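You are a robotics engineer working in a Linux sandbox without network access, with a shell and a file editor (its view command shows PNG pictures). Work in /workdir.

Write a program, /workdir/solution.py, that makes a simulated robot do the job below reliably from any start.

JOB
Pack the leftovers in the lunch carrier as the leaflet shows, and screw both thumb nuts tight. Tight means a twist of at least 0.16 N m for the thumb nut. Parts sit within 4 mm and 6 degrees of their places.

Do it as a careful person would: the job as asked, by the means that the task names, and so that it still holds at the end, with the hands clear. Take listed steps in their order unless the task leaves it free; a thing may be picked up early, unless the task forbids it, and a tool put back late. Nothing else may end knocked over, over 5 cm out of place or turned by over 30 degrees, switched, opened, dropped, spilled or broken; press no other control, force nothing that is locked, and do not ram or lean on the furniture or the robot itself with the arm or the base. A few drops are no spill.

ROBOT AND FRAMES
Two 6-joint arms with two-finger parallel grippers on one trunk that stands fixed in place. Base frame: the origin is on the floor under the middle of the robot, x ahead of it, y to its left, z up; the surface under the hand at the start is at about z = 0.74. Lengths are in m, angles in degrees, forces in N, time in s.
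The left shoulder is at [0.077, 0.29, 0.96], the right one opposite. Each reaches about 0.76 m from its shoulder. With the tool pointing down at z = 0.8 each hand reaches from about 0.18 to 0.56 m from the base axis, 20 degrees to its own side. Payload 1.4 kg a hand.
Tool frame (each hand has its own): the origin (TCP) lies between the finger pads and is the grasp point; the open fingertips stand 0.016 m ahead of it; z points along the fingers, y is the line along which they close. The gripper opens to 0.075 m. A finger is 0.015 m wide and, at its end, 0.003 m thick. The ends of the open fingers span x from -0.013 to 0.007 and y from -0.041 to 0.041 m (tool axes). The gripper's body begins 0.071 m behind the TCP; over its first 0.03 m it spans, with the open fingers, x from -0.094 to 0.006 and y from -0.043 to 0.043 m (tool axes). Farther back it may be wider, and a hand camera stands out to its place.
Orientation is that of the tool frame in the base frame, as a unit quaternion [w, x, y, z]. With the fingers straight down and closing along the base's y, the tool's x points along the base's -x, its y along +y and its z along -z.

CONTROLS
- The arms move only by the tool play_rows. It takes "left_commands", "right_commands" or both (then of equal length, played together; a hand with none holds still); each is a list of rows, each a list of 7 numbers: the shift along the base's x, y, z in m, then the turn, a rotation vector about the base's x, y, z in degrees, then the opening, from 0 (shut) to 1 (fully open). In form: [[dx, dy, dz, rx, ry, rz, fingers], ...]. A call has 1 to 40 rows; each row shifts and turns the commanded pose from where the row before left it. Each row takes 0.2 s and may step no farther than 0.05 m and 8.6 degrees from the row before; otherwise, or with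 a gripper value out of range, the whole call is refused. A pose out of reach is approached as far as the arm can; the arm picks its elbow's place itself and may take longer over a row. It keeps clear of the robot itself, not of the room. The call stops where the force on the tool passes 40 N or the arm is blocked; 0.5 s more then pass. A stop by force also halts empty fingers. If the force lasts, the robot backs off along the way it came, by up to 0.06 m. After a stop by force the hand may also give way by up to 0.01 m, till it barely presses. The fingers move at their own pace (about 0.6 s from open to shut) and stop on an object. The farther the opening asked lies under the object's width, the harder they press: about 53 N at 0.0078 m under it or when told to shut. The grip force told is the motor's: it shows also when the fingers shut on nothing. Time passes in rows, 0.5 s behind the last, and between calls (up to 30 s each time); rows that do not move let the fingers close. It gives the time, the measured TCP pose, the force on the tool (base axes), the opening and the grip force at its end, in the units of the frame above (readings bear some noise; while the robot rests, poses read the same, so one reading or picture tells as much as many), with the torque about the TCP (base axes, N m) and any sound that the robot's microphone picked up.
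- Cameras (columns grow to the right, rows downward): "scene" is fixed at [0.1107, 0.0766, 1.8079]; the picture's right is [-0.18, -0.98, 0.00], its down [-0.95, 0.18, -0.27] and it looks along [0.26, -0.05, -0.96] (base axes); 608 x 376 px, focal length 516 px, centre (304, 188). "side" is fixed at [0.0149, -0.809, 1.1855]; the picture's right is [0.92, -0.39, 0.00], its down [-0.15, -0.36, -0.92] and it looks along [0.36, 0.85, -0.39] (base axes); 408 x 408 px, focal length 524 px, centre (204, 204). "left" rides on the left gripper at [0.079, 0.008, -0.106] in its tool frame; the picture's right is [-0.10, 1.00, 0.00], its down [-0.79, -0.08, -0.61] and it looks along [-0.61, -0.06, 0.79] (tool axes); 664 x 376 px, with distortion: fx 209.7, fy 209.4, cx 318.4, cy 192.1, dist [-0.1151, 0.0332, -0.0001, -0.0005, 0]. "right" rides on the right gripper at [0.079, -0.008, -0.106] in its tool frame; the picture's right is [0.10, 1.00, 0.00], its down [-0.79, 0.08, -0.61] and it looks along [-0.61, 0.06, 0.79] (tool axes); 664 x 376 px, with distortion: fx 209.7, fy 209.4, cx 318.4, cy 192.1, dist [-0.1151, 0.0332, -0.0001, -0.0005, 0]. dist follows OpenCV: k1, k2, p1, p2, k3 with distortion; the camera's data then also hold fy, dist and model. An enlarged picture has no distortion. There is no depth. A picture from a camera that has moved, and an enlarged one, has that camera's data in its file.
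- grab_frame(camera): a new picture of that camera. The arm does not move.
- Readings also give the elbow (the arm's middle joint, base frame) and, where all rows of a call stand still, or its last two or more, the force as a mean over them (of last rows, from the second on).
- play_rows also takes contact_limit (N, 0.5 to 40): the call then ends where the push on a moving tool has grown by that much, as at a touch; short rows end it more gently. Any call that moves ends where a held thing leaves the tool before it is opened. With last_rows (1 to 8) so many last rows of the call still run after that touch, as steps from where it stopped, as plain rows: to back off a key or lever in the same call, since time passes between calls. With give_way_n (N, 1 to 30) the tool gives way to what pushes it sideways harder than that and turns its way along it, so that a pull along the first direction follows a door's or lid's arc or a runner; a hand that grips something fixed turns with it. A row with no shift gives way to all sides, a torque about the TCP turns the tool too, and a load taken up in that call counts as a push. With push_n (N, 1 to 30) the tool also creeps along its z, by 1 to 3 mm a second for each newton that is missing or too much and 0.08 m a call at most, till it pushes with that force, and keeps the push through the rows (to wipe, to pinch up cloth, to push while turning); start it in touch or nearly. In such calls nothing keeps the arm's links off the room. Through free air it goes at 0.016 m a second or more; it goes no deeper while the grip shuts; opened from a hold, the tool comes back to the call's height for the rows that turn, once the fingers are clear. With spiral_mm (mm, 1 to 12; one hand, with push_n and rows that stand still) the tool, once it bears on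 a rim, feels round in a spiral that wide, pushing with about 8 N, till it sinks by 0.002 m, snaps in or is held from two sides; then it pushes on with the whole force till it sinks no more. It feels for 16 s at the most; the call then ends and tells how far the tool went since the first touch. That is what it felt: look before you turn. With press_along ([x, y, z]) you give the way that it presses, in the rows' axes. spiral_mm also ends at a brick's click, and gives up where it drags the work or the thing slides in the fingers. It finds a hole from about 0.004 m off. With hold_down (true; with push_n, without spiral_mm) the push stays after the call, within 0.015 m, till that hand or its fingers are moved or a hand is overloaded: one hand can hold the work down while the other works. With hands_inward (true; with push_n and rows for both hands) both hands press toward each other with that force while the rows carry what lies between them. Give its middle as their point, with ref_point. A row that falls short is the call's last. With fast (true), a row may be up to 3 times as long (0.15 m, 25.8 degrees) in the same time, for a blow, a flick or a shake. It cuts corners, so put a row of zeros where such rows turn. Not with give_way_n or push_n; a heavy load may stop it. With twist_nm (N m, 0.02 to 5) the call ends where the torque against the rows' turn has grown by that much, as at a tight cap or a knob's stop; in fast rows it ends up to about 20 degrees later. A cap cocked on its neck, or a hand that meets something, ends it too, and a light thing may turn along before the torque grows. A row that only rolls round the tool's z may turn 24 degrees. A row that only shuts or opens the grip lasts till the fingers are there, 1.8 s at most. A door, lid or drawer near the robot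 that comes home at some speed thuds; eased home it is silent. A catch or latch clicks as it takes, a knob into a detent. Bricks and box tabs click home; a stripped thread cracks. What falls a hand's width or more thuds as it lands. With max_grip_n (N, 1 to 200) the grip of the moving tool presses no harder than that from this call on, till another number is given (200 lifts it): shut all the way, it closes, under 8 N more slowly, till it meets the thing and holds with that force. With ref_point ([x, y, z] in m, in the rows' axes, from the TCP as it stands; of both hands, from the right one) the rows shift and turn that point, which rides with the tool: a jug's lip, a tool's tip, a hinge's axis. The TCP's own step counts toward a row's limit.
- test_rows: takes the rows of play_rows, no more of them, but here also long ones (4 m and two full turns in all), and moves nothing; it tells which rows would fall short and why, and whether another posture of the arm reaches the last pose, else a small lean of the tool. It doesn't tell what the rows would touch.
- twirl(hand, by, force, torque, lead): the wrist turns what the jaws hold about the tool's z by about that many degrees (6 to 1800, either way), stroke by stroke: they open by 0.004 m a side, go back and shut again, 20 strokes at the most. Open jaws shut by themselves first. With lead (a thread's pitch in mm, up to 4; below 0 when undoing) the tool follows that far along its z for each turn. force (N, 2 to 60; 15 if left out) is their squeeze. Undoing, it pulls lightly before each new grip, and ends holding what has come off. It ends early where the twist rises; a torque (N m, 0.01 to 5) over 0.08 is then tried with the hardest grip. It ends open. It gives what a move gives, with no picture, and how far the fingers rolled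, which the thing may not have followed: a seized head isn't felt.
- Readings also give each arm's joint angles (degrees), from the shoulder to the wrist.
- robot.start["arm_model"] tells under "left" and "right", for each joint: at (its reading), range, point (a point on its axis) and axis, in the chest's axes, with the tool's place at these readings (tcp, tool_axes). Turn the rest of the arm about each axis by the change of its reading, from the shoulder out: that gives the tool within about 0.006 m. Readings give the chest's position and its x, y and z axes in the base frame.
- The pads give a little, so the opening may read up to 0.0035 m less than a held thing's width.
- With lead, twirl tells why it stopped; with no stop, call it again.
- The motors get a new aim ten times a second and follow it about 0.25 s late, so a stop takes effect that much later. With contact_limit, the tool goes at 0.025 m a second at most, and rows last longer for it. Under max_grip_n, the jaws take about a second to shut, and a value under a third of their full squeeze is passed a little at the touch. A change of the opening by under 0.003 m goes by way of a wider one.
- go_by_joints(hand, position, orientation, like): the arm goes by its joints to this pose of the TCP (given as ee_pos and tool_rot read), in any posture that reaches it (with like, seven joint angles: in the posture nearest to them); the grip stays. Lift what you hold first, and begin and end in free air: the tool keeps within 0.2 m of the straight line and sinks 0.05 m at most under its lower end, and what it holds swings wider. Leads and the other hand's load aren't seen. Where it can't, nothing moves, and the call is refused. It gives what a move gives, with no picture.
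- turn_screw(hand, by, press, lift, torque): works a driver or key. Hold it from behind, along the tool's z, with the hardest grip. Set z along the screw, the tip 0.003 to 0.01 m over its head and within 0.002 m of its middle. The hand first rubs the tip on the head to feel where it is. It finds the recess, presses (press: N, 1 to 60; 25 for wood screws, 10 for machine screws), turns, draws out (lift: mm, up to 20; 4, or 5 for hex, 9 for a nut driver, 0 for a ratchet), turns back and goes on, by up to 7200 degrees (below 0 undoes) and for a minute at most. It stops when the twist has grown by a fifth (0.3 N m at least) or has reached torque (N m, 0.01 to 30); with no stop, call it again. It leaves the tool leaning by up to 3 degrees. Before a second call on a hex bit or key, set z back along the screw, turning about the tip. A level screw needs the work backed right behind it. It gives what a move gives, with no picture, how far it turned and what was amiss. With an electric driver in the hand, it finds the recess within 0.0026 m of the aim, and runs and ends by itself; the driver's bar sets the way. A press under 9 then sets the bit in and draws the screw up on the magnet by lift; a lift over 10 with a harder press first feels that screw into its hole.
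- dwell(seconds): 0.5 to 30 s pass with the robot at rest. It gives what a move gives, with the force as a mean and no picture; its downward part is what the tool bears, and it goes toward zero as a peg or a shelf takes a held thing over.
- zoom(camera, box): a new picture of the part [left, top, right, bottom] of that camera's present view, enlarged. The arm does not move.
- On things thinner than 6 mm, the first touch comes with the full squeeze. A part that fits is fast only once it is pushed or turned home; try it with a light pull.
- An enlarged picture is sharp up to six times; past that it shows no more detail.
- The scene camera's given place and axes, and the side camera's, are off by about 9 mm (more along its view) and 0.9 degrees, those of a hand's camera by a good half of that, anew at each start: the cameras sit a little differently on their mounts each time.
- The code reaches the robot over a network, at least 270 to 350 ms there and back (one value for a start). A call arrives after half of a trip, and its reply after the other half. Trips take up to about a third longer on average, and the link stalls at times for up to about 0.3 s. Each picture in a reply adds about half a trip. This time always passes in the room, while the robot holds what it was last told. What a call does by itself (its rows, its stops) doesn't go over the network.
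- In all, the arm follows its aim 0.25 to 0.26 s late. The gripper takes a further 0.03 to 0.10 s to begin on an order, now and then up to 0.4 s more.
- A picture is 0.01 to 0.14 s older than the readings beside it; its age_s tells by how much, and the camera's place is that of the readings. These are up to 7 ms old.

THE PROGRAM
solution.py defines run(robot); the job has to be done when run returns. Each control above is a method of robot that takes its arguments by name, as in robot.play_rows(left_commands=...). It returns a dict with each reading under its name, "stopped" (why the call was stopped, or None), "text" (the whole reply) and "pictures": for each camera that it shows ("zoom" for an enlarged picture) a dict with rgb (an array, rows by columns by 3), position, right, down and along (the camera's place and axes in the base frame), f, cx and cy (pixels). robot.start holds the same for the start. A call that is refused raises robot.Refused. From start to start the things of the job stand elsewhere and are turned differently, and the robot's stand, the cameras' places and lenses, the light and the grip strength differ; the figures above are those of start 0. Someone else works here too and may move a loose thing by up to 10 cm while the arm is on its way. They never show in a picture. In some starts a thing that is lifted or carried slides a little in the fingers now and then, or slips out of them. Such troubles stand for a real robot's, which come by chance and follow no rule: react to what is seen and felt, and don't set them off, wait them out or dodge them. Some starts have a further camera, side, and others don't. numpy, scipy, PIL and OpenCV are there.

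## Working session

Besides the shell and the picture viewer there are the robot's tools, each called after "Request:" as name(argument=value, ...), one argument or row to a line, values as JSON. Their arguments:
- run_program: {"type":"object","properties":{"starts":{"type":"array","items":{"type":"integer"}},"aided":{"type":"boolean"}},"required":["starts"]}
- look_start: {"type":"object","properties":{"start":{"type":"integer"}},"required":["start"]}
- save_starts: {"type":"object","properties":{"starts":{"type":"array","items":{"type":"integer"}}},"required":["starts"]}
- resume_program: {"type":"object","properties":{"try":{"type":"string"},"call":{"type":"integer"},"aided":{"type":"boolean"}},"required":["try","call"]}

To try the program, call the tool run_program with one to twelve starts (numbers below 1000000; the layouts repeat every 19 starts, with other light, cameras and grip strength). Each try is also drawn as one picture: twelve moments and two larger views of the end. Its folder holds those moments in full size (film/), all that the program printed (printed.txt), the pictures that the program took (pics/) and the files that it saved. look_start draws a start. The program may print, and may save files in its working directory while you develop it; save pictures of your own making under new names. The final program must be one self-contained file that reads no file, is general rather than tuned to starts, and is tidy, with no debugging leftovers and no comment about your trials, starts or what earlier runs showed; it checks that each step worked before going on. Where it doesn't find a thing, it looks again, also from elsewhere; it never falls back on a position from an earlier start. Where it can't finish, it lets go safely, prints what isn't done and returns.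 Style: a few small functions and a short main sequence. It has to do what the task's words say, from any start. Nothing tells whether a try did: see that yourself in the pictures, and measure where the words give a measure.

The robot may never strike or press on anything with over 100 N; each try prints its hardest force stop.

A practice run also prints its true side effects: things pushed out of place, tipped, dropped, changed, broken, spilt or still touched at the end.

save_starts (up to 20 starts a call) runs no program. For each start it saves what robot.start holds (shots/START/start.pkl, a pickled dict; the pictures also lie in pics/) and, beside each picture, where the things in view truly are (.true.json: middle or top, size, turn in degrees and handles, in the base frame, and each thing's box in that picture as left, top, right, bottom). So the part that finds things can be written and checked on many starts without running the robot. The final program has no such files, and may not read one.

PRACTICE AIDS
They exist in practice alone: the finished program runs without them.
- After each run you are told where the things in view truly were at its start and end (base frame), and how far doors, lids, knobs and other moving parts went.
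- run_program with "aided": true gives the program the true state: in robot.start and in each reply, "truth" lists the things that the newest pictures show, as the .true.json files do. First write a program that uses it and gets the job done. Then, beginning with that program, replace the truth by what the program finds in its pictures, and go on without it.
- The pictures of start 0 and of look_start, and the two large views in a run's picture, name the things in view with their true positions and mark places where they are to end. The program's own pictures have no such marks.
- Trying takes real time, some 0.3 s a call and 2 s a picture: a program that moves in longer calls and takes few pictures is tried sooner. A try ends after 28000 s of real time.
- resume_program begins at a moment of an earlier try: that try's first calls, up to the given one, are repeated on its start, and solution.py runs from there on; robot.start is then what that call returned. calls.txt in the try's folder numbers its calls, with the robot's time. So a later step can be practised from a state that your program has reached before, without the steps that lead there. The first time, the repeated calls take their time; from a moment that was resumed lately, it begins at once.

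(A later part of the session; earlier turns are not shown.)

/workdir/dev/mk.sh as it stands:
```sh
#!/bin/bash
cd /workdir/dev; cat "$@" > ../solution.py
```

```bash
cd /workdir; ls; ls runs | tail -20; wc -l src/*.py; cat src/mk.sh; cat src/a_geo.py
```

```text
dev
pics
runs
shots
solution.py
src
start0
tmp
004_start4
004_start8
005_start2
006_start0
007_start0
007_start8
008_start1
008_start10
008_start11
008_start12
008_start13
008_start15
008_start2
008_start3
009_start10
010_start10
010_start4
011_start10
011_start17
011_start4
  139 src/a_geo.py
  197 src/b_see.py
  190 src/c_arm.py
  110 src/d_find.py
   56 src/e_plan.py
  191 src/f_job.py
   13 src/x1.py
   16 src/x2.py
   22 src/x3.py
   52 src/z_dev.py
  986 total
#!/bin/bash
cd /workdir/src; cat "$@" > ../solution.py; python3 -c "import ast;ast.parse(open('/workdir/solution.py').read())"
"""Packs a three-tier lunch carrier and screws its two thumb nuts tight."""
import copy
import itertools

import cv2
import numpy as np
from numpy.linalg import inv, norm
from scipy.ndimage import maximum_filter
from scipy.signal import fftconvolve
from scipy.spatial.transform import Rotation

DEG = np.pi / 180
TABLE = 0.74
ROD_X, ROD_TOP = 0.06, 0.163


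class Trouble(Exception):
    """A step did not work."""


# Poses are 4 x 4 matrices.

def pose(place=(0, 0, 0), turn=(0, 0, 0)):
    T = np.eye(4)
    T[:3, :3] = cv2.Rodrigues(np.array(turn, float))[0]
    T[:3, 3] = place
    return T


def turn_of(T):
    return Rotation.from_matrix(T[:3, :3]).as_rotvec()


def yaw_of(T):
    return np.arctan2(T[1, 0], T[0, 0])


def tilt_of(T):
    return np.arccos(min(T[2, 2], 1))


def spin(yaw):
    return pose(turn=[0, 0, yaw])


def raised(T, height):
    return pose([0, 0, height]) @ T


def apply(T, points):
    return np.asarray(points, float) @ T[:3, :3].T + T[:3, 3]


def adjoint(T):
    R = T[:3, :3]
    return np.block([[R, np.cross(T[:3, 3], R.T).T], [np.zeros((3, 3)), R]])


def tool_pose(place, heading, lean=0):
    """Fingers down and leaning toward the heading, with the hand camera behind them."""
    return pose(place, [0, 0, heading]) @ pose(turn=[0, np.pi - lean, 0])


def spread(shift, turn):
    """Standard deviations of a pose, from millimetres and degrees."""
    return np.r_[np.ones(3) * shift / 1000, np.ones(3) * turn * DEG]


# The parts are made of cylinders, with the foot at z = 0 and the ears along x.

class Cylinder:
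    def __init__(self, radius, low, high, at=pose(), rings=(), foot=True):
        self.radius, self.low, self.high, self.at = np.ones(2) * radius, low, high, at
        self.inverse = inv(at)
        circles = [(self.radius, high)] + [(self.radius, low)] * foot + [(np.ones(2) * r, high) for r in rings]
        self.circles = [self.circle(r, z) for r, z in circles]

    @staticmethod
    def circle(r, z):
        a = np.linspace(0, 2 * np.pi, int(14 + 1300 * r[0]), endpoint=False)
        return np.c_[r[0] * np.cos(a), r[1] * np.sin(a), z + 0 * a]

    def outline(self, eye):
        """Points of the edges as seen from the eye, and beside each a second one along its edge."""
        points = list(self.circles)
        along = [np.roll(c, 1, 0) - np.roll(c, -1, 0) for c in points]
        x, y = apply(self.inverse, eye)[:2] / self.radius
        if np.hypot(x, y) > 1.02 and self.high - self.low > 0.009:
            for a in np.arctan2(y, x) + np.arccos(1 / np.hypot(x, y)) * np.array([-1, 1]):
                z = np.arange(self.low + 0.002, self.high - 0.001, 0.003)
                points.append(np.c_[np.tile(self.radius * [np.cos(a), np.sin(a)], (len(z), 1)), z])
                along.append(np.tile([0, 0, 0.003], (len(z), 1)))
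        points = np.vstack(points)
        return apply(self.at, np.stack([points, points + 0.02 * np.vstack(along)], 1))

    def hides(self, points, eye, grow):
        p = apply(self.inverse, points)
        d = apply(self.inverse, eye) - p + 1e-9
        q, v = p[:, :2] / (self.radius + grow), d[:, :2] / (self.radius + grow)
        a, b = (v * v).sum(1), (q * v).sum(1)
        root = np.sqrt(np.maximum(b * b - a * ((q * q).sum(1) - 1), 0))
        t = np.sort([(self.low - grow - p[:, 2]) / d[:, 2], (self.high + grow - p[:, 2]) / d[:, 2]], axis=0)
        return np.maximum((-b - root) / a, t[0]).clip(0) < np.minimum((-b + root) / a, t[1]).clip(None, 1)

    def distance(self, points):
        p = apply(self.inverse, points)
        side = (norm(p[:, :2] / self.radius, axis=1) - 1) * self.radius.min()
        return np.where(p[:, 2] > self.high, np.hypot(side.clip(0), p[:, 2] - self.high), side)


def pair(*size, **more):
    return [Cylinder(*size, pose([x, 0, 0]), **more) for x in (-ROD_X, ROD_X)]


TIER = [Cylinder(0.048, 0.0007, 0.044, rings=[0.0458])] + pair(0.0087, 0.029, 0.035, rings=[0.0046])
SHAPES = {
    'frame': [Cylinder((0.073, 0.056), 0, 0.0075)] + pair(0.0029, 0.008, 0.162, foot=False),
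    'red tier': TIER, 'yellow tier': TIER, 'green tier': TIER,
    'lid': [Cylinder(0.048, 0.012, 0.014, rings=[0.041]), Cylinder(0.044, 0, 0.012),
            Cylinder(0.0085, 0.012, 0.0139, foot=False)],
    'cover': [Cylinder(0.048, 0, 0.0045)] + pair(0.0087, 0, 0.0055, rings=[0.0045])
             + [Cylinder(0.0074, -0.02, 0.02, pose([0, 0, 0.0363], [0, np.pi / 2, 0]))],
    'nut': [Cylinder(0.0128, 0.005, 0.016, rings=[0.0032])],
}
MASS = {'frame': 0.87, 'red tier': 0.3, 'yellow tier': 0.3, 'green tier': 0.3, 'lid': 0.06, 'cover': 0.1, 'nut': 0.03}

# Corners of a finger in the tool frame, y counted outward from its pad.
FINGER = np.array([[0.0066, 0, 0.0145], [0.0066, 0.0025, 0.0145], [0.0066, 0.0073, -0.0122],
                   [0.0066, 0.0214, -0.0458], [-0.0057, 0, 0.0145], [-0.0353, 0.001, -0.02],
                   [-0.095, 0, -0.055], [0.0066, 0, -0.06], [0.0066, 0.027, -0.06], [-0.0057, 0.0025, 0.0145]])


def fingers(width):
    return [(FINGER + [0, width / 2, 0]) * [1, side, 1] for side in (-1, 1)]


def finger_outline(width):
    t = np.linspace(0.05, 0.95, 12)[:, None, None] + np.array([[0], [0.01]])
    return np.vstack([f[a] + t * (f[b] - f[a]) for f in fingers(width) for a, b in ((1, 2), (2, 3), (0, 4), (4, 5))])
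```

```bash
cd /workdir; cat src/b_see.py
```

```text
# Seeing: one Kalman filter holds the poses of the parts and the errors of the arms and cameras.

def edge_field(image, blur):
    """Edges as complex numbers: the size is the contrast, the angle twice that of the gradient."""
    smooth = cv2.GaussianBlur(image, (0, 0), blur)
    g = (cv2.Sobel(smooth, -1, 1, 0) + 1j * cv2.Sobel(smooth, -1, 0, 1)) * (max(blur, 1) / 8)
    field = (g * g).sum(2)
    return (field / np.sqrt(np.abs(field) + 1e-9)).astype(np.complex64)


def soften(contrast):
    return contrast / (np.abs(contrast) + 0.04)


def sample(image, pixels):
    return cv2.remap(image, pixels.astype(np.float32), None, cv2.INTER_LINEAR)


class Picture:
    def __init__(self, data, camera):
        self.rgb, self.camera = data['rgb'], camera
        self.size = np.array(self.rgb.shape[1::-1])
        self.focal = np.array([data['f'], data.get('fy', data['f'])])
        self.centre = np.array([data['cx'], data['cy']]) - 0.5
        self.lens = data.get('dist', (0, 0))
        self.log = np.log(self.rgb.astype(np.float32) + 25)
        self.clear = np.pad(np.ones(self.size[::-1] - 6, np.uint8), 3)
        edges = edge_field(self.log, 0.8)
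        self.fields = {0: np.dstack([edges.real, edges.imag])}

    def project(self, points, view=None):
        p = apply(inv(self.camera.pose() if view is None else view), points)
        u = p[..., :2] / np.maximum(p[..., 2:], 1e-3)
        r = np.minimum((u * u).sum(-1, keepdims=True), 4)
        return u * (1 + self.lens[0] * r + self.lens[1] * r * r) * self.focal + self.centre

    def shows(self, pixels):
        x, y = np.moveaxis(np.clip(pixels, 0, self.size - 1).astype(int), -1, 0)
        return self.clear[y, x] > 0

    def contrast(self, pixels, normals, blur=0):
        """Strength of the edges across the normals (one for each row of pixels); with a blur, their share nearby."""
        if blur not in self.fields:
            self.fields[blur] = cv2.GaussianBlur(self.fields[0] / (norm(self.fields[0], axis=2)[..., None] + 0.04), (0, 0), blur)
        field, twice = sample(self.fields[blur], pixels), (normals @ [1, 1j])[:, None] ** 2
        return field[..., 0] * twice.real + field[..., 1] * twice.imag

    def nearest_edges(self, pixels, normals, reach):
        """For each pixel the offset of the likeliest edge along its normal, and a weight."""
        steps = np.linspace(-2.5, 2.5, int(np.clip(10 * reach, 15, 61)) | 1) * reach
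        e = self.contrast(pixels[:, None] + steps[:, None] * normals[:, None], normals).clip(0)
        before, here, after = e[:, :-2], e[:, 1:-1], e[:, 2:]
        bend = np.minimum(before - 2 * here + after, -1e-9)
        offsets = steps[1:-1] + (steps[1] - steps[0]) * np.clip((before - after) / bend / 2, -1, 1)
        weights = ((here >= before) & (here > after)) * soften(here) * np.exp(-0.5 * (offsets / reach) ** 2)
        return (offsets * weights ** 3).sum(1) / ((weights ** 3).sum(1) + 1e-12), weights.max(1)


class Node:
    """A pose on a parent's, with six errors in the filter."""

    def __init__(self, world, parent, local, doubt, kind=None):
        self.world, self.kind, self.solids = world, kind, SHAPES.get(kind, [])
        self.slot = slice(len(world.x), len(world.x) + 6)
        world.x, world.P = np.pad(world.x, (0, 6)), np.pad(world.P, (0, 6))
        self.attach(parent, local, doubt)

    def attach(self, parent, local, doubt):
        self.parent, self.local = parent, local
        self.forget(0, doubt)

    def forget(self, keep, doubt):
        """Keeps only a share of what is known about the errors, and adds new doubt."""
        self.world.x[self.slot] *= keep
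        self.world.P[self.slot] *= keep
        self.world.P[:, self.slot] *= keep
        self.world.P[self.slot, self.slot] += np.diag(doubt ** 2)

    def offset(self):
        x = self.world.x[self.slot]
        return self.local @ pose(x[:3], x[3:])

    def pose(self):
        return self.parent.pose() @ self.offset() if self.parent else self.offset()

    def twists(self):
        return adjoint(self.pose())

    def jacobian(self):
        J = self.parent.jacobian() if self.parent else np.zeros((6, len(self.world.x)))
        J[:, self.slot] = self.twists()
        return J


class World:
    def __init__(self):
        self.x, self.P, self.bodies = np.zeros(0), np.zeros((0, 0)), []

    def visible(self, body, picture, among=None):
        """The part of the body's outline that the picture shows, in the body's frame."""
        T, eye = body.pose(), picture.camera.pose()[:3, 3]
        edges = np.vstack([solid.outline(apply(inv(T), eye)) for solid in body.solids])
        edges = edges[picture.shows(picture.project(apply(T, edges[:, 0])))]
        for other in [body] + [b for b in (self.bodies if among is None else among) if b is not body]:
            back = inv(other.pose())
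            for solid in other.solids:
                grow = -0.0002 if other is body else 0.0005
                edges = edges[~solid.hides(apply(back @ T, edges[:, 0]), apply(back, eye), grow)]
        return edges

    def linearise(self, picture, outlines):
        """Pixels and normals of the outlines, how the errors move the pixels, and the pixels per metre."""
        view, sway, parts = picture.camera.pose(), picture.camera.jacobian(), []
        for body, edges in outlines.items():
            points = apply(body.pose(), edges)
            pixels, ahead = np.moveaxis(picture.project(points, view), 1, 0)
            normals = (ahead - pixels)[:, ::-1] * [1, -1] / (norm(ahead - pixels, axis=1)[:, None] + 1e-12)
            slope = (picture.project(points[:, :1] + 1e-5 * np.eye(3), view) - pixels[:, None]).swapaxes(1, 2) / 1e-5
            J = np.dstack([slope, np.cross(points[:, :1], slope)]) @ (body.jacobian() - sway)
            parts.append((pixels, normals, J, norm(slope[:, 0], axis=1)))
        return [np.concatenate(column) for column in zip(*parts)]

    def guesses(self, picture, outlines, within, finest):
        """A few states that bring the outlines near edges, bred from random ones on ever sharper pictures."""
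        pixels, normals, J, scale = self.linearise(picture, outlines)
        few = slice(None, None, len(pixels) // 150 + 1)
        pixels, normals, J = pixels[few], normals[few], J[few]
        root = np.linalg.cholesky(self.P + 1e-12 * np.eye(len(self.P)))
        _, sizes, ways = np.linalg.svd((J @ root).reshape(-1, len(root)) / np.sqrt(len(pixels)), full_matrices=False)
        ways = root @ ways[:6].T * np.minimum(within * np.median(scale) / (sizes[:6] + 1e-9), 1)
        moves = J @ ways
        sizes = np.sqrt((moves ** 2).sum(1).mean(0)) + 1e-9
        random = np.random.default_rng(0)
        z = random.normal(0, 1.4, (1500, 6))
        for blur in np.geomspace(max(sizes[0] / 2, 1.5 * finest), 1.5 * finest, 6):
            score = picture.contrast(pixels[:, None] + (moves @ z.T).swapaxes(1, 2), normals, np.ceil(blur)).mean(0)
            best = z[np.argsort(0.004 * (z * z).sum(1) * np.abs(score).max() - score)[:60]]
            z = best.repeat(12, 0) + random.normal(0, 1, (720, 6)) * np.minimum(0.8 * blur / sizes, 0.7)
        kept = [np.zeros(6)]
        for guess in best:
            if min(norm((guess - other) * sizes) for other in kept) > 2.5 * finest:
                kept.append(guess)
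        return [self.x + ways @ guess for guess in kept[:4]]

    def refine(self, picture, outlines, prior, finest):
        """Draws the outlines onto the nearest edges; gives the match, the state and its covariance."""
        for reach in np.array([3, 3, 2.5, 2, 2, 1.5, 1.5, 1, 1, 1]) * finest:
            pixels, normals, J, _ = self.linearise(picture, outlines)
            J = (J * normals[..., None]).sum(1)
            offsets, weights = picture.nearest_edges(pixels, normals, reach)
            pull = J.T * (weights / reach) ** 2 / 4
            P = np.linalg.solve(np.eye(len(prior)) + self.P @ pull @ J, self.P)
            self.x = prior + P @ pull @ (offsets + J @ (self.x - prior))
        near = pixels[:, None] + finest * np.array([[-0.5], [0], [0.5]]) * normals[:, None]
        match = soften(picture.contrast(near, normals).max(1)).mean()
        surprise = (self.x - prior) @ np.linalg.solve(self.P + 1e-12 * np.eye(len(P)), self.x - prior)
        return match - 0.002 * surprise, self.x, (P + P.T) / 2

    def fit(self, picture, outlines, least=0.3, within=0.02):
        """Fits the outlines to the picture, keeps the result if it matches well, and gives the match (0 to 1)."""
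        if sum(map(len, outlines.values())) < 15:
            return 0
        prior, results = self.x, []
        finest = max(0.0003 * np.median(self.linearise(picture, outlines)[3]), 0.8)
        for self.x in self.guesses(picture, outlines, within, finest):
            results.append(self.refine(picture, outlines, prior, finest))
        match, x, P = max(results, key=lambda result: result[0])
        self.x, self.P = (x, P) if match >= least else (prior, self.P)
        return match

    def observe(self, picture, bodies, among=None, **options):
        return self.fit(picture, {body: self.visible(body, picture, among) for body in bodies}, **options)


class Camera(Node):
    def __init__(self, world, robot, name, tool=None):
        data = robot.start['pictures'][name]
        view = pose(data['position'])
        view[:3, :3] = Rotation.from_matrix(np.c_[data['right'], data['down'], data['along']]).as_matrix()
        if tool:
            super().__init__(world, tool, inv(tool.pose()) @ view, spread(4, 0.4))
        else:
            super().__init__(world, None, view, spread([6, 6, 10], 0.6))
        self.robot, self.name, self.whole = robot, name, Picture(data, self)

    def shoot(self, points=None):
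        """A new picture, enlarged to what it has to show."""
        if points is None:
            return Picture(self.robot.grab_frame(camera=self.name)['pictures'][self.name], self)
        size = self.whole.size
        pixels = np.clip(self.whole.project(points).reshape(-1, 2), 0, size)
        half = size * np.clip((np.ptp(pixels, axis=0) / size).max() + 0.05, 0.25, 0.998) / 2
        middle = np.clip((pixels.min(0) + pixels.max(0)) / 2, half + 0.1, size - half - 0.1)
        box = np.r_[middle - half, middle + half].tolist()
        return Picture(self.robot.zoom(camera=self.name, box=box)['pictures']['zoom'], self)
```

```bash
cd /workdir; cat src/c_arm.py src/d_find.py
```

```text
# Moving: the arms are soft and sticky, so each move is read back and corrected.

JOINTS = [0, 1, 3, 4, 5, 6]
FRICTION = np.array([0.45, 0.9, -0.7, 0.6, 0.45, 0.45]) * DEG
STIFFNESS = np.array([80, 80, 80, 12, 12, 11])
CLEAR = 0.96
FLEX = spread(1.5, 0.4)


class Linkage(Node):
    """The chain from the shoulder to the tool; its errors are the zeros of the joints."""

    def __init__(self, world, start, hand):
        model, chest = start['arm_model'][hand], pose(start['chest position'])
        chest[:3, :3] = np.transpose(start['chest axes'])
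        shoulder = pose(model['point'][0])
        self.zero, self.limits = (np.array(model[key])[JOINTS] * DEG for key in ('at', 'range'))
        self.pivots = apply(inv(shoulder), model['point'])[JOINTS]
        axes = np.array(model['axis'])[JOINTS]
        self.axes = axes / norm(axes, axis=1)[:, None]
        self.tool = inv(shoulder) @ pose(model['tcp'], turn_of(np.transpose(model['tool_axes'])))
        self.mount, self.q = chest @ shoulder, self.zero
        super().__init__(world, Node(world, None, self.mount, spread(4, 0.8)), None, np.full(6, 1.5 * DEG))

    def forward(self, q):
        """The tool's pose from the shoulder, and the twists of the joints."""
        T, axes, pivots = np.eye(4), [], []
        for pivot, axis, angle in zip(self.pivots, self.axes, q - self.zero):
            axes.append(T[:3, :3] @ axis)
            pivots.append(apply(T, pivot))
            link = pose(turn=axis * angle)
            link[:3, 3] = pivot - link[:3, :3] @ pivot
            T = T @ link
        return T @ self.tool, np.c_[np.cross(pivots, axes), axes].T

    def inverse(self, goal, q=None):
        """Joint angles for a pose from the shoulder, or None if the arm is too short."""
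        if q is None:
            _, bearing, _, heading, _, _ = polar(goal)
            q = np.r_[-bearing, self.zero[1:5], heading]
        for _ in range(30):
            T, J = self.forward(q)
            J[:3] += np.cross(J[3:].T, T[:3, 3]).T
            error = np.r_[goal[:3, 3] - T[:3, 3], turn_of(goal @ inv(T))]
            if np.abs(error).max() < 2e-5:
                return q
            step = np.linalg.solve(J.T @ J + 1e-6 * np.eye(6), J.T @ error)
            q = q + step * min(1, 0.4 / np.abs(step).max())
        return None

    def offset(self):
        return self.forward(self.q + self.world.x[self.slot])[0]

    def twists(self):
        return adjoint(self.parent.pose()) @ self.forward(self.q + self.world.x[self.slot])[1]


def polar(T):
    """A tool pose as radius, bearing, height, heading from the bearing, side lean and lean."""
    bearing = np.arctan2(T[1, 3], T[0, 3])
    angles = Rotation.from_matrix((spin(-bearing) @ T @ pose(turn=[0, np.pi, 0]))[:3, :3]).as_euler('ZXY')
    return np.r_[np.hypot(T[0, 3], T[1, 3]), bearing, T[2, 3], angles]


def from_polar(v):
    hand = pose([v[0], 0, v[2]], Rotation.from_euler('ZXY', v[3:]).as_rotvec())
    return spin(v[1]) @ hand @ pose(turn=[0, np.pi, 0])


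class Arm:
    def __init__(self, world, robot, hand):
        self.world, self.robot, self.hand = world, robot, hand
        self.side = 1 if hand == 'left' else -1
        self.links = Linkage(world, robot.start, hand)
        self.tool = Node(world, self.links, np.eye(4), FLEX)
        self.read(robot.start)
        self.camera = Camera(world, robot, hand, self.tool)
        self.command, self.bias, self.opening, self.load = self.links.q, np.zeros(6), 0.075, None

    def read(self, reply):
        w, x, y, z = reply[self.hand + '_tool_rot']
        T = pose(reply[self.hand + '_ee_pos'], Rotation.from_quat([x, y, z, w]).as_rotvec())
        angles = np.array(reply[self.hand + '_joint angles'])[JOINTS] * DEG
        q = self.links.inverse(inv(self.links.mount) @ T, angles)
        q = angles if q is None else (q + angles) / 2
        keep = np.exp(-0.01 - norm(q - self.links.q) ** 2)
        self.tool.forget(keep, FLEX * np.sqrt(1 - keep ** 2))
        self.links.q, self.width = q, reply[self.hand + '_width']

    def solve(self, goal):
        """The readings at which the tool is truly at the goal, or None."""
        q = self.links.inverse(inv(self.links.parent.pose()) @ goal @ inv(self.tool.offset()))
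        return None if q is None else q - self.world.x[self.links.slot]

    def margin(self, goal):
        """How far the joints stay from their limits, and the elbow from straight, at the goal."""
        q = self.solve(goal)
        if q is None:
            return -np.pi
        return min((q - self.links.limits[:, 0]).min(), (self.links.limits[:, 1] - q).min(), q[2] - 20 * DEG)

    def nearest(self, goal):
        """The goal, drawn toward the shoulder as far as the arm needs to reach it."""
        inward = (self.links.mount - goal)[:3, 3] * [1, 1, 0]
        options = (pose(inward * share) @ goal for share in np.arange(0, 0.4, 0.02))
        return next((T for T in options if self.margin(T) > 3 * DEG), goal)

    def play(self, path, **options):
        """Commands a path of joint angles."""
        poses = [self.links.mount @ self.links.forward(q)[0] for q in [self.command, *path]]
        rows = []
        for a, b in zip(poses, poses[1:]):
            shift, turn = b[:3, 3] - a[:3, 3], turn_of(b @ inv(a)) / DEG
            count = int(max(norm(shift) / 0.049, norm(turn) / 8.5)) + 1
            rows += [np.r_[shift / count, turn / count, self.opening / 0.075].tolist()] * count
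        self.command = path[-1]
        for first in range(0, len(rows), 40):
            reply = self.robot.play_rows(**{self.hand + '_commands': rows[first:first + 40]}, **options)
            self.read(reply)
            if reply['stopped']:
                self.command = self.links.q
                raise Trouble(f"the {self.hand} arm was stopped: {reply['stopped']}")

    def droop(self, q):
        """How far the joints give under the load."""
        if not self.load:
            return np.zeros(6)
        T, J = self.links.forward(q)
        weight = [0, 0, -9.81 * MASS[self.load.kind]]
        return J.T @ np.r_[weight, np.cross(apply(T @ self.load.offset(), [0, 0, 0.012]), weight)] / STIFFNESS

    def move(self, goal, speed=0.18, quiver=False):
        """Moves to the goal. A quiver, which dies away at the end, keeps the joints from sticking short of it."""
        target = self.solve(goal)
        if target is None:
            raise Trouble(f'the {self.hand} arm does not reach')
        A, B = (self.links.forward(q)[0] for q in (self.command, target + self.bias - self.droop(target)))
        a, b = polar(A), polar(B)
        count = int(max(norm(B[:3, 3] - A[:3, 3]) / speed * 5, norm((b - a)[[1, 3, 4, 5]]) / DEG / 6)) + 1
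        path = [self.command]
        for share in (1 - np.cos(np.pi * np.arange(1, count + 1) / count)) / 2:
            q = self.links.inverse(from_polar(a + share * (b - a)), path[-1])
            path.append(path[-1] if q is None else q)
        path = np.array(path[1:] + path[-1:] * 10 * quiver)
        if quiver:
            left = np.arange(len(path))[::-1, None]
            path += (-1) ** left * np.interp(left, [0, 1, 10], [0, 0.6, 2.2]) * FRICTION
        self.play(np.clip(path, *(self.links.limits + [0.3 * DEG, -0.3 * DEG]).T))
        return target - self.links.q

    def settle(self, goal, within=0.0015, speed=0.08):
        """Comes to rest at the goal in free air, and learns how far the joints stay off their command."""
        for _ in range(4):
            self.bias = self.bias + 0.7 * self.move(goal, speed, quiver=True)
            error = inv(goal) @ self.tool.pose()
            if norm(error[:3, 3]) + 0.05 * norm(turn_of(error)) < within:
                break

    def grip(self, opening, **options):
        self.opening = opening
        self.play([self.command] * 2, **options)

    def park(self):
        rest, here = tool_pose([0.15, self.side * 0.53, CLEAR], self.side * 60 * DEG, 10 * DEG), self.tool.pose()
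        if norm((rest - here)[:3, 3]) > 0.06:
            if here[2, 3] < CLEAR - 0.015:
                self.move(self.nearest(raised(here, CLEAR - here[2, 3])))
            self.move(rest)

    def shoot(self, bodies=None):
        """A picture of the hand camera, with the gripper blanked out."""
        picture = self.camera.shoot(bodies and np.vstack([extent(body) for body in bodies]))
        palm = list(itertools.product((-0.09, 0.014), (-0.07, 0.07), (-0.052, -0.07)))
        pieces = [f[list(corners)] for f in fingers(self.width) for corners in ((0, 1, 2, 4, 5, 7), range(2, 4), (2, 3, 5, 6, 7, 8))]
        for corners in pieces + [palm]:
            hull = cv2.convexHull(picture.project(apply(self.tool.pose(), corners)).astype(np.int32))
            cv2.fillPoly(picture.clear, [hull], 0)
            cv2.polylines(picture.clear, [hull], True, 0, int(picture.focal[0] / 50) + 2)
        return picture

    def find_fingers(self):
        """Learns from the outline of the fingers how the camera sits on the hand."""
        edges = finger_outline(self.width)
        return self.world.fit(self.camera.shoot(apply(self.tool.pose(), edges)), {self.tool: edges})


def extent(body):
    return apply(body.pose(), np.vstack([apply(s.at, c) for s in body.solids for c in s.circles]))


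# Finding: rims are sought in the picture as it would look from straight above.

GRID = np.stack(np.meshgrid(np.arange(0.18, 0.72, 0.001), np.arange(-0.53, 0.6, 0.001), indexing='ij'), -1)
HUES = {'red tier': (-35, 22), 'yellow tier': (26, 75), 'green tier': (85, 175), 'nut': (20, 65)}
LEAST_MATCH = {'frame': 0.35, 'nut': 0.6}
ROUND = ('lid', 'nut')
ON_TABLE = spread([30, 30, 0.2], [0.1, 0.1, 5])


def rim_places(picture, solid):
    """The likeliest poses on the table for a body with this top rim."""
    pixels = picture.project(np.dstack([GRID, np.full(GRID.shape[:2], TABLE + solid.high)]))
    field = soften(edge_field(sample(picture.log, pixels), 1.2)) * picture.shows(pixels)
    yaws = np.arange(0, np.pi, 12 * DEG if np.ptp(solid.radius) else np.pi)
    scores, half = [], int(solid.radius[0] * 1000) + 5
    for yaw in yaws:
        z = (np.arange(-half, half + 1)[:, None] + 1j * np.arange(-half, half + 1)) / 1000 / np.exp(1j * yaw) + 1e-9
        u, v = z.real / solid.radius[0], z.imag / solid.radius[1]
        ring = np.exp(-0.5 * ((np.hypot(u, v) - 1) * solid.radius[1] / 0.0008) ** 2)
        normal = np.angle(u / solid.radius[0] + 1j * v / solid.radius[1]) + yaw
        scores.append(-fftconvolve(field, ring * np.exp(2j * normal) / ring.sum(), 'same').real)
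    best = np.max(scores, axis=0)
    peaks = np.argwhere((best == maximum_filter(best, 25)) & (best > 0.2))
    peaks = sorted(map(tuple, peaks), key=lambda peak: -best[peak])[:8]
    return [pose([*GRID[peak], TABLE], [0, 0, yaws[np.argmax([s[peak] for s in scores])]]) for peak in peaks]


def colour_fits(picture, kind, T):
    if kind not in HUES:
        return True
    ring = apply(T, Cylinder.circle([0.009] * 2, 0.016) if kind == 'nut' else Cylinder.circle([0.046] * 2, 0.038))
    far_side = ring[(ring - T[:3, 3])[:, :2] @ (T - picture.camera.pose())[:2, 3] >= 0]
    colour = np.median(sample(picture.rgb, picture.project(far_side)[None]), axis=1, keepdims=True)
    hue, saturation, _ = cv2.cvtColor(np.float32(colour / 255), cv2.COLOR_RGB2HSV)[0, 0]
    low, high = HUES[kind]
    return (hue - low) % 360 < high - low and saturation > 0.2


def best_yaw(trial, body, picture):
    def match(yaw):
        body.local = start @ spin(yaw)
        edges = trial.visible(body, picture)
        edges = edges[norm(edges[:, 0, :2], axis=1) > 0.05]
        if len(edges) < 10:
            return 0
        pixels, normals, _, _ = trial.linearise(picture, {body: edges})
        return picture.contrast(pixels[:, None], normals, 1).sum() / (len(edges) + 30)

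    start = body.local
    coarse = max(np.arange(0, 180, 3) * DEG, key=match)
    return start @ spin(max(coarse + np.arange(-1, 2) * DEG, key=match))


def sightings(picture, kind, taken):
    """Match, pose and picture for each free place where the picture may show a body of this shape."""
    for T in rim_places(picture, SHAPES[kind][0]):
        rim = picture.project(apply(T, SHAPES[kind][0].circles[0]))
        if picture.shows(rim).mean() < 0.8 or overlaps(kind, T, taken):
            continue
        trial, view = World(), copy.copy(picture)
        view.camera = Node(trial, None, picture.camera.pose(), spread(0, 0))
        body = Node(trial, None, T, spread([3, 3, 0.2], [0.1, 0.1, 4]), kind)
        if kind not in ROUND:
            body.solids = SHAPES[kind][:1]
            if trial.observe(view, [body], least=0) < LEAST_MATCH.get(kind, 0.45) - 0.1:
                continue
            body.attach(None, body.pose(), spread([1, 1, 0.2], [0.1, 0.1, 2]))
            body.solids = SHAPES[kind]
            body.local = best_yaw(trial, body, view)
        match = trial.observe(view, [body], least=0)
        if match > LEAST_MATCH.get(kind, 0.45):
            yield match * picture.shows(picture.project(extent(body))).mean() ** 2, body.pose(), picture


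def clearance(points, bodies):
    """The least distance from the points to the bodies."""
    return min([solid.distance(apply(inv(body.pose()), points)).min() for body in bodies for solid in body.solids] + [1])


def gap(kind, T, bodies):
    """The room between the bodies and the footprint of a body of this kind at T."""
    points = np.vstack([apply(T @ s.at, s.circles[0][::2] * share) for s in SHAPES[kind] for share in ([1, 1, 1], [0.5, 0.5, 1])])
    return clearance(points * [1, 1, 0] + [0, 0, TABLE], bodies)


def overlaps(kind, T, bodies):
    return clearance([T[:3, 3]], bodies) < SHAPES[kind][0].radius.min() - 0.01


def locate(world, pictures, bodies):
    """Seeks the bodies on the table and gives those that were not found."""
    taken, seen, found = [body for body in world.bodies if body not in bodies], {}, {}
    for body in bodies:
        shape = body.solids[0]
        if shape not in seen:
            seen[shape] = [s for picture in pictures for s in sightings(picture, body.kind, taken)]
        for _, T, picture in sorted(seen[shape], key=lambda s: -s[0]):
            if colour_fits(picture, body.kind, T) and not overlaps(body.kind, T, taken):
                body.attach(None, T, ON_TABLE)
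                taken.append(body)
                found[body] = picture
                break
    outlines = {body: world.visible(body, picture, taken) for body, picture in found.items()}
    for picture in pictures:
        world.fit(picture, {b: outlines[b] for b in found if found[b] is picture}, least=0, within=0.001)
    for body in found:
        body.forget(1, spread([1, 1, 0], [0, 0, 3]))
    return [body for body in bodies if body not in found]
```

```bash
cd /workdir; cat src/e_plan.py src/f_job.py src/z_dev.py src/x2.py
```

```text
# Planning: which arm takes a body, by which grip, and where on the table there is room.

def box(xs, ys, zs):
    return np.array(list(itertools.product(xs, ys, zs)))


HAND = np.vstack([box(np.linspace(-0.094, 0.006, 11), np.linspace(-0.043, 0.043, 10), [-0.062, -0.1]),
                  box(np.linspace(0.02, 0.1, 9), [-0.015, 0, 0.015], [-0.1]),
                  box([-0.1, -0.044, 0.012], [-0.06, 0, 0.06], [-0.15, -0.2])])
OPENING = {'frame': 0.045, 'lid': 0.04, 'cover': 0.04, 'nut': 0.05}
HOVER = 0.05


def grips(kind, upright=False):
    """Tool poses in the body's frame, the most wanted first."""
    if kind == 'frame':
        return [tool_pose([-ROD_X, 0, 0.12], heading * DEG, 20 * DEG) for heading in (80, -80, 60, -60)]
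    if 'tier' in kind:
        return [tool_pose([-0.003, side * 0.047, 0.044], 0, lean * DEG) for lean in (20, 30, 10, 40) for side in (-1, 1)]
    height = {'lid': 0.0195, 'cover': 0.0363, 'nut': 0.0185}[kind]
    return [tool_pose([0, 0, height], 0, lean * DEG) for lean in ([0] if upright else (10, 20, 0, 30, 40))]


def turns(kind):
    """The turns that leave a body as it was."""
    return np.arange(0, 360, 15 if kind in ROUND else 180) * DEG


def ease(arm, tool, body, obstacles):
    """Above 0 where the arm gets to this tool pose with room to spare; 1 at the best."""
    margin = min(arm.margin(tool), arm.margin(raised(tool, HOVER)))
    if margin < 0:
        return -1
    finger_points = np.vstack(fingers(OPENING.get(body.kind, 0.022)))
    edges = (finger_points[:, None] + finger_points) / 2
    edges = edges[finger_points[:, None, 1] * finger_points[:, 1] > 0]
    room = min(clearance(apply(tool, np.vstack([HAND, edges])), [b for b in obstacles if b is not body]),
               arm.world.room_behind(apply(tool, HAND)))
    return min(margin / (12 * DEG), room / 0.02, 1) + 0.1 * min(margin / (40 * DEG), 1)


def choose(arms, body, start, end, upright=False):
    """The best arm, grip and end pose to take the body from the start to the end, or None."""
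    def best(arm, T, grip):
        return max((ease(arm, T @ spin(turn) @ grip, body, arm.world.bodies), turn) for turn in turns(body.kind))

    plans = []
    for arm, (rank, grip) in itertools.product(arms, enumerate(grips(body.kind, upright))):
        taking, turn = best(arm, start, grip)
        if taking > 0.15:
            giving, end_turn = best(arm, end, grip)
            plans.append((min(taking, giving) + 0.1 * (taking + giving) - 0.03 * rank, arm, spin(turn) @ grip, end_turn - turn))
    quality, *plan = max(plans, key=lambda plan: plan[0], default=[0])
    return plan if quality > 0.2 else None


# The job.

LOOSE = spread([3, 3, 0.2], [0.1, 0.1, 3])
IN_HAND = spread(3, 5)
STACK = [('red tier', 0.008), ('lid', 0.04), ('yellow tier', 0.054), ('lid', 0.086), ('green tier', 0.1), ('cover', 0.144)]


class Job(World):
    def __init__(self, robot):
        super().__init__()
        self.robot = robot
        self.arms = [Arm(self, robot, hand) for hand in ('left', 'right')]
        self.scene = Camera(self, robot, 'scene')
        kinds = ['red tier', 'yellow tier', 'green tier', 'cover', 'lid', 'lid', 'frame', 'nut', 'nut']
        self.bodies = [Node(self, None, pose(), ON_TABLE, kind) for kind in kinds]
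        self.frame = self.bodies[6]

    def loose(self, kind=None):
        return [body for body in self.bodies if not body.parent and kind in (None, body.kind)]

    def carrier(self):
        return [body for body in self.bodies if self.frame in (body, body.parent)]

    def room_behind(self, points):
        """How far the points stay from the leaflet, which leans back behind the frame's first place."""
        x, y, z = (points - self.first_place).T
        return np.maximum(0.075 + 0.3 * z - x, np.maximum(np.abs(y) - 0.29, z - 0.32)).min()

    def survey(self):
        for arm in self.arms:
            arm.park()
        pictures = [self.scene.shoot(box([0.25, 0.64], [y - 0.22, y + 0.22], [TABLE])) for y in (-0.3, 0.03, 0.36)]
        missing = locate(self, pictures, self.loose())
        if missing:
            raise Trouble('not found: ' + ', '.join(body.kind for body in missing))

    def calibrate(self, arm):
        for y, heading, lean in ((0.24, -10, 10), (0.1, -80, 20)):
            arm.move(tool_pose([0.36, arm.side * y, 0.98], arm.side * heading * DEG, lean * DEG), 0.2)
            arm.find_fingers()
            picture, eye = arm.shoot(), arm.camera.pose()[:3, 3]
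            for body in sorted(self.bodies, key=lambda b: -len(self.visible(b, picture)) / norm(b.pose()[:3, 3] - eye)):
                self.observe(picture, [body], least=0.45)
        arm.park()

    def travel(self, arm, goal, height):
        """Up, across at this height or more, and to a stop over the goal."""
        for T in (arm.tool.pose(), goal):
            if T is goal or T[2, 3] < height - 0.01:
                arm.move(arm.nearest(raised(T, max(height - T[2, 3], 0))))

    def make_way(self, arm):
        for other in self.arms:
            if other is not arm:
                other.park()

    def pick(self, arm, body, grip):
        self.make_way(arm)
        arm.opening = OPENING.get(body.kind, 0.022)
        self.travel(arm, raised(body.pose() @ grip, HOVER), CLEAR)
        for height, within in ((HOVER, 0.006), (0.024, 0.002)):
            arm.settle(raised(body.pose() @ grip, height), within, 0.15)
            body.forget(1, LOOSE)
            if self.observe(arm.shoot([body]), [body], least=0.4) < 0.4:
                raise Trouble(f'the {body.kind} is not where it was')
        arm.move(body.pose() @ grip, 0.03, quiver=True)
        note('at grip', arm, body, body.pose() @ grip)
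        arm.grip(0)
        body.attach(arm.tool, inv(arm.tool.pose()) @ body.pose(), IN_HAND)
        arm.load = body
        arm.move(raised(arm.tool.pose(), 0.03), 0.05)
        self.look(arm, body, [])
        note('lifted', arm, body, error=grip @ body.offset())

    def look(self, arm, body, others):
        picture = arm.shoot([body] + others)
        body.forget(1, spread(1, 1))
        if self.observe(picture, [body], least=0.4) < 0.4:
            raise Trouble(f'the {body.kind} has left the fingers')
        if others:
            self.frame.forget(1, spread([0.5, 0.5, 0], [0, 0, 0.3]))
            self.observe(picture, others)

    def align(self, arm, body, seat, height, within):
        for _ in range(4):
            arm.settle(raised(self.frame.pose() @ seat, height) @ inv(body.offset()), 1.5 * within)
            self.look(arm, body, self.carrier())
            error = inv(raised(self.frame.pose() @ seat, height)) @ body.pose()
            note('align %.3f' % height, arm, body, error=error)
            if norm(error[:2, 3]) + 0.05 * norm(turn_of(error)[:2 if body.kind in ROUND else 3]) < 1.5 * within:
                return

    def set_down(self, arm, body, goal, parent):
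        arm.load = None
        arm.move(raised(goal, -0.002) @ inv(body.offset()), 0.025, quiver=True)
        note('down', arm, body, error=inv(goal) @ body.pose())
        arm.grip(OPENING.get(body.kind, 0.022))
        body.attach(parent, inv(parent.pose()) @ goal if parent else goal, spread(2, 2))
        arm.move(arm.nearest(raised(arm.tool.pose(), HOVER)), 0.08)
        self.observe(arm.shoot([body]), [body])
        note('released', arm, body, error=inv(goal) @ body.pose())

    def carry(self, arm, body, goal):
        above = goal @ inv(body.offset())
        self.travel(arm, above, above[2, 3] - goal[2, 3] + TABLE + (0.055 if body is self.frame else ROD_TOP + 0.018))

    def shift(self, body, place, plan):
        arm, grip, turn = plan
        print('shift', body.kind, arm.hand, np.round(place[:2, 3], 3), round(np.degrees(np.arccos(-grip[2, 2]))))
        self.pick(arm, body, grip)
        goal = place @ spin(turn)
        self.carry(arm, body, goal)
        arm.settle(raised(goal, 0.015) @ inv(body.offset()), 0.004, 0.12)
        self.look(arm, body, [])
        note('over', arm, body, error=inv(raised(goal, 0.015)) @ body.pose())
        self.set_down(arm, body, goal, None)

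    def put_aside(self, body, carrier_place, wanted=lambda place: True):
        """Moves a body to the nearest free place on the table that is clear of the carrier's."""
        others = [b for b in self.bodies if b is not body]
        carrier = Node(World(), None, carrier_place, spread(0, 0), 'frame')
        start, low, high = body.pose(), *self.table
        spots = box(np.arange(low[0], high[0], 0.02), np.arange(low[1], high[1], 0.02), [TABLE])
        for spot in sorted(spots, key=lambda spot: norm(spot - start[:3, 3])):
            place = pose(spot, [0, 0, yaw_of(start)])
            size = body.solids[0].radius[0]
            if (spot[:2] - size < low).any() or (spot[:2] + size > high).any():
                continue
            if gap(body.kind, place, others) > 0.02 and gap(body.kind, place, [carrier]) > 0.04 and self.room_behind(spot[None]) > size + 0.03:
                plan = choose(self.arms, body, start, place)
                if plan and wanted(place):
                    return self.shift(body, place, plan)
        raise Trouble(f'no room for the {body.kind}')

    def in_the_way(self, place):
        return [b for b in self.loose() if b is not self.frame and gap('frame', place, [b]) < (0.025 if b.kind == 'nut' else 0.012)]

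    def fetch_frame(self):
        """Brings the frame to where each hand can stand upright over one of its rods."""
        spots = box(np.arange(max(self.table[0][0] + 0.046, 0.37), 0.411, 0.01), np.arange(-0.04, 0.051, 0.01), [TABLE])
        places = [pose(spot, [0, 0, -np.pi / 2]) for spot in spots]
        place = min(places, key=lambda T: len(self.in_the_way(T)) + 5 * norm(T[:2, 3] - [0.38, 0]))
        for body in self.in_the_way(place):
            self.put_aside(body, place)
        self.shift(self.frame, place, choose(self.arms, self.frame, self.frame.pose(), place))

    def pack(self, body, seat, arms):
        def plan_from(place):
            return choose(arms, body, place, self.frame.pose() @ seat, body.kind == 'nut')

        if not plan_from(body.pose()):
            self.put_aside(body, self.frame.pose(), plan_from)
        arm, grip, turn = plan_from(body.pose())
        print('pack', body.kind, arm.hand, np.round(grip[:3, 3], 3), round(np.degrees(np.arccos(-grip[2, 2]))))
        self.pick(arm, body, grip)
        seat = seat @ spin(turn)
        clear = ROD_TOP + 0.015 - seat[2, 3]
        self.carry(arm, body, raised(self.frame.pose() @ seat, clear))
        self.align(arm, body, seat, clear, 0.002)
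        tips = ROD_TOP - seat[2, 3] - (0.029 if 'tier' in body.kind else 0)
        self.align(arm, body, seat, 0.02 if body.kind == 'lid' else tips + 0.007, 0.001)
        if body.kind == 'nut':
            return self.screw(arm, body, seat)
        height = 0.005 if body.kind == 'lid' else max(tips - 0.014, 0.005)
        while True:
            arm.bias = arm.bias + 0.3 * arm.move(raised(self.frame.pose() @ seat, height) @ inv(body.offset()), 0.025, quiver=True)
            self.look(arm, body, self.carrier())
            note('down %.3f' % height, arm, body, error=inv(raised(self.frame.pose() @ seat, height)) @ body.pose())
            if height <= 0.005:
                break
            height = max(height - 0.055, 0.005)
        self.set_down(arm, body, self.frame.pose() @ seat, self.frame)

    def screw(self, arm, body, seat):
        tips = ROD_TOP - seat[2, 3]
        arm.move(raised(self.frame.pose() @ seat, tips - 0.008) @ inv(body.offset()), 0.015, quiver=True)
        self.look(arm, body, self.carrier())
        note('on tip', arm, body, error=inv(self.frame.pose() @ seat) @ body.pose())
        arm.load = None
        for k in range(4):
            reply = self.robot.twirl(hand=arm.hand, by=720, lead=1.5, torque=0.2, force=20)
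            arm.read(reply)
            print({k: v for k, v in reply.items() if k not in ('text', 'truth', 'pictures') and not any(x in k for x in ('chest', 'elbow', 'ee_pos', 'tool_rot', 'left_' if arm.side < 0 else 'right_'))})
            body.attach(self.frame, inv(self.frame.pose()) @ body.pose(), spread(2, 1))
            self.observe(arm.shoot([body]), [body])
            note('twirled', arm, body, error=inv(self.frame.pose() @ seat) @ body.pose())
        arm.command, arm.opening = arm.links.q, 0.045
        arm.move(arm.nearest(raised(arm.tool.pose(), HOVER)), 0.05)
        arm.bias = 0 * arm.bias


import pickle, time
CALLS = []; OBS = []; CTX = {}
class Recorder:
    def __init__(s, robot):
        s._r = robot; s.start = robot.start; s.Refused = robot.Refused; s.truth = robot.start.get('truth'); s.t = 0
        CALLS.append(('start', {}, robot.start))
    def __getattr__(s, name):
        def call(**kw):
            r = getattr(s._r, name)(**kw)
            CALLS.append((name, kw, r)); s.truth = r.get('truth'); s.t = r.get('time_s', s.t); s.last = r
            odd = [(k, v) for k, v in r.items() if 'reach' in k or 'sound' in k]
            if odd or r.get('stopped'): print('  !', len(CALLS) - 1, name, r.get('stopped'), odd)
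            return r
        return call
def dev_dump():
    pickle.dump(dict(calls=CALLS, obs=OBS), open('log.pkl', 'wb'))
NAME={'frame':'carrier frame','red tier':'fried rice tier','yellow tier':'chicken tier','green tier':'broccoli tier','lid':'inner lid','cover':'carrier cover','nut':'thumb nut'}
def state_of(w):
    nodes = {}
    for a in w.arms:
        nodes.update({a.hand + '.base': a.links.parent, a.hand + '.tool': a.tool, a.hand + '.cam': a.camera})
    nodes['scene'] = w.scene
    nodes.update({i: b for i, b in enumerate(w.bodies)})
    name = {id(n): k for k, n in nodes.items()}
    return name, dict(x=w.x.copy(), P=w.P.astype(np.float64).copy(), q=[a.links.q.copy() for a in w.arms], width=[a.width for a in w.arms],
                local={k: (n.local.copy(), name.get(id(n.parent))) for k, n in nodes.items()})
_fit = World.fit
def fit_logged(w, picture, outlines, *a, **k):
    if not hasattr(w, 'arms'): return _fit(w, picture, outlines, *a, **k)
    name, st = state_of(w); ok = sum(map(len, outlines.values())) >= 15
    before = w.linearise(picture, outlines)[0] if ok else np.zeros((0, 2))
    m = _fit(w, picture, outlines, *a, **k)
    after = w.linearise(picture, outlines)[0] if ok else before
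    call = max(i for i, c in enumerate(CALLS) if c[0] in ('zoom', 'grab_frame') and list(c[2]['pictures'].values())[0]['rgb'] is picture.rgb)
    OBS.append(dict(call=call, state=st, bodies=[name[id(b)] for b in outlines], kinds=[b.kind for b in outlines], cam=name[id(picture.camera)], match=m, before=before, after=after, x=w.x.copy(), clear=np.packbits(picture.clear), k=k))
    CTX.setdefault('m', []).append(m)
    return m
World.fit = fit_logged
def note(tag, arm, body, goal=None, error=None):
    r = arm.robot; s = '%3d %4.0fs %-12s' % (len(CALLS) - 1, r.t, tag)
    if goal is not None: error = inv(goal) @ arm.tool.pose()
    if error is not None: s += ' err %5.1f %5.1f %5.1f r %4.1f %4.1f %4.1f' % (*error[:3, 3] * 1000, *turn_of(error) / DEG)
    if CTX.get('m'): s += ' m ' + ' '.join('%d' % (100 * m) for m in CTX.pop('m')[-3:])
    tr = [t for t in r.truth or [] if t['name'] == NAME[body.kind]]
    if tr:
        T = body.pose(); t = min(tr, key=lambda t: norm(T[:3, 3] - t['centre'])); f = [t for t in r.truth if t['name'] == NAME['frame']]
        s += ' | true z %.3f tilt %s' % (t['foot_top_z'][0], t['tilt'])
        s += ' xy %s' % (np.round((np.array(t['centre']) - f[0]['centre'])[:2] * 1000).astype(int) if f and body.kind != 'frame' else t['centre'][:2]) + ' yaw %d' % t['yaw']
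        s += ' est z %.4f tilt %.1f' % (T[2, 3], tilt_of(T) / DEG)
    print(s, 'w %.1f' % (arm.width * 1000))
def run(robot):
    robot = Recorder(robot)
    try:
        job = Job(robot); job.survey(); job.first_place = job.frame.pose()[:3, 3]
        points = np.vstack([extent(b) for b in job.bodies])[:, :2]; job.table = points.min(0), points.max(0)
        for arm in job.arms: job.calibrate(arm)
        job.fetch_frame()
        for kind, z in STACK:
            job.pack(job.loose(kind)[0], pose([0, 0, z]), job.arms)
        for arm in job.arms:
            seat = max((pose([x, 0, 0.1495]) for x in (-ROD_X, ROD_X)), key=lambda T: arm.side * (job.frame.pose() @ T)[1, 3])
            job.pack(max(job.loose('nut'), key=lambda b: arm.side * b.pose()[1, 3]), seat, [arm])
        for arm in job.arms: arm.park()
        job.scene.shoot(extent(job.frame))
    except Trouble as e: print('TROUBLE', e)
    finally: dev_dump()
```

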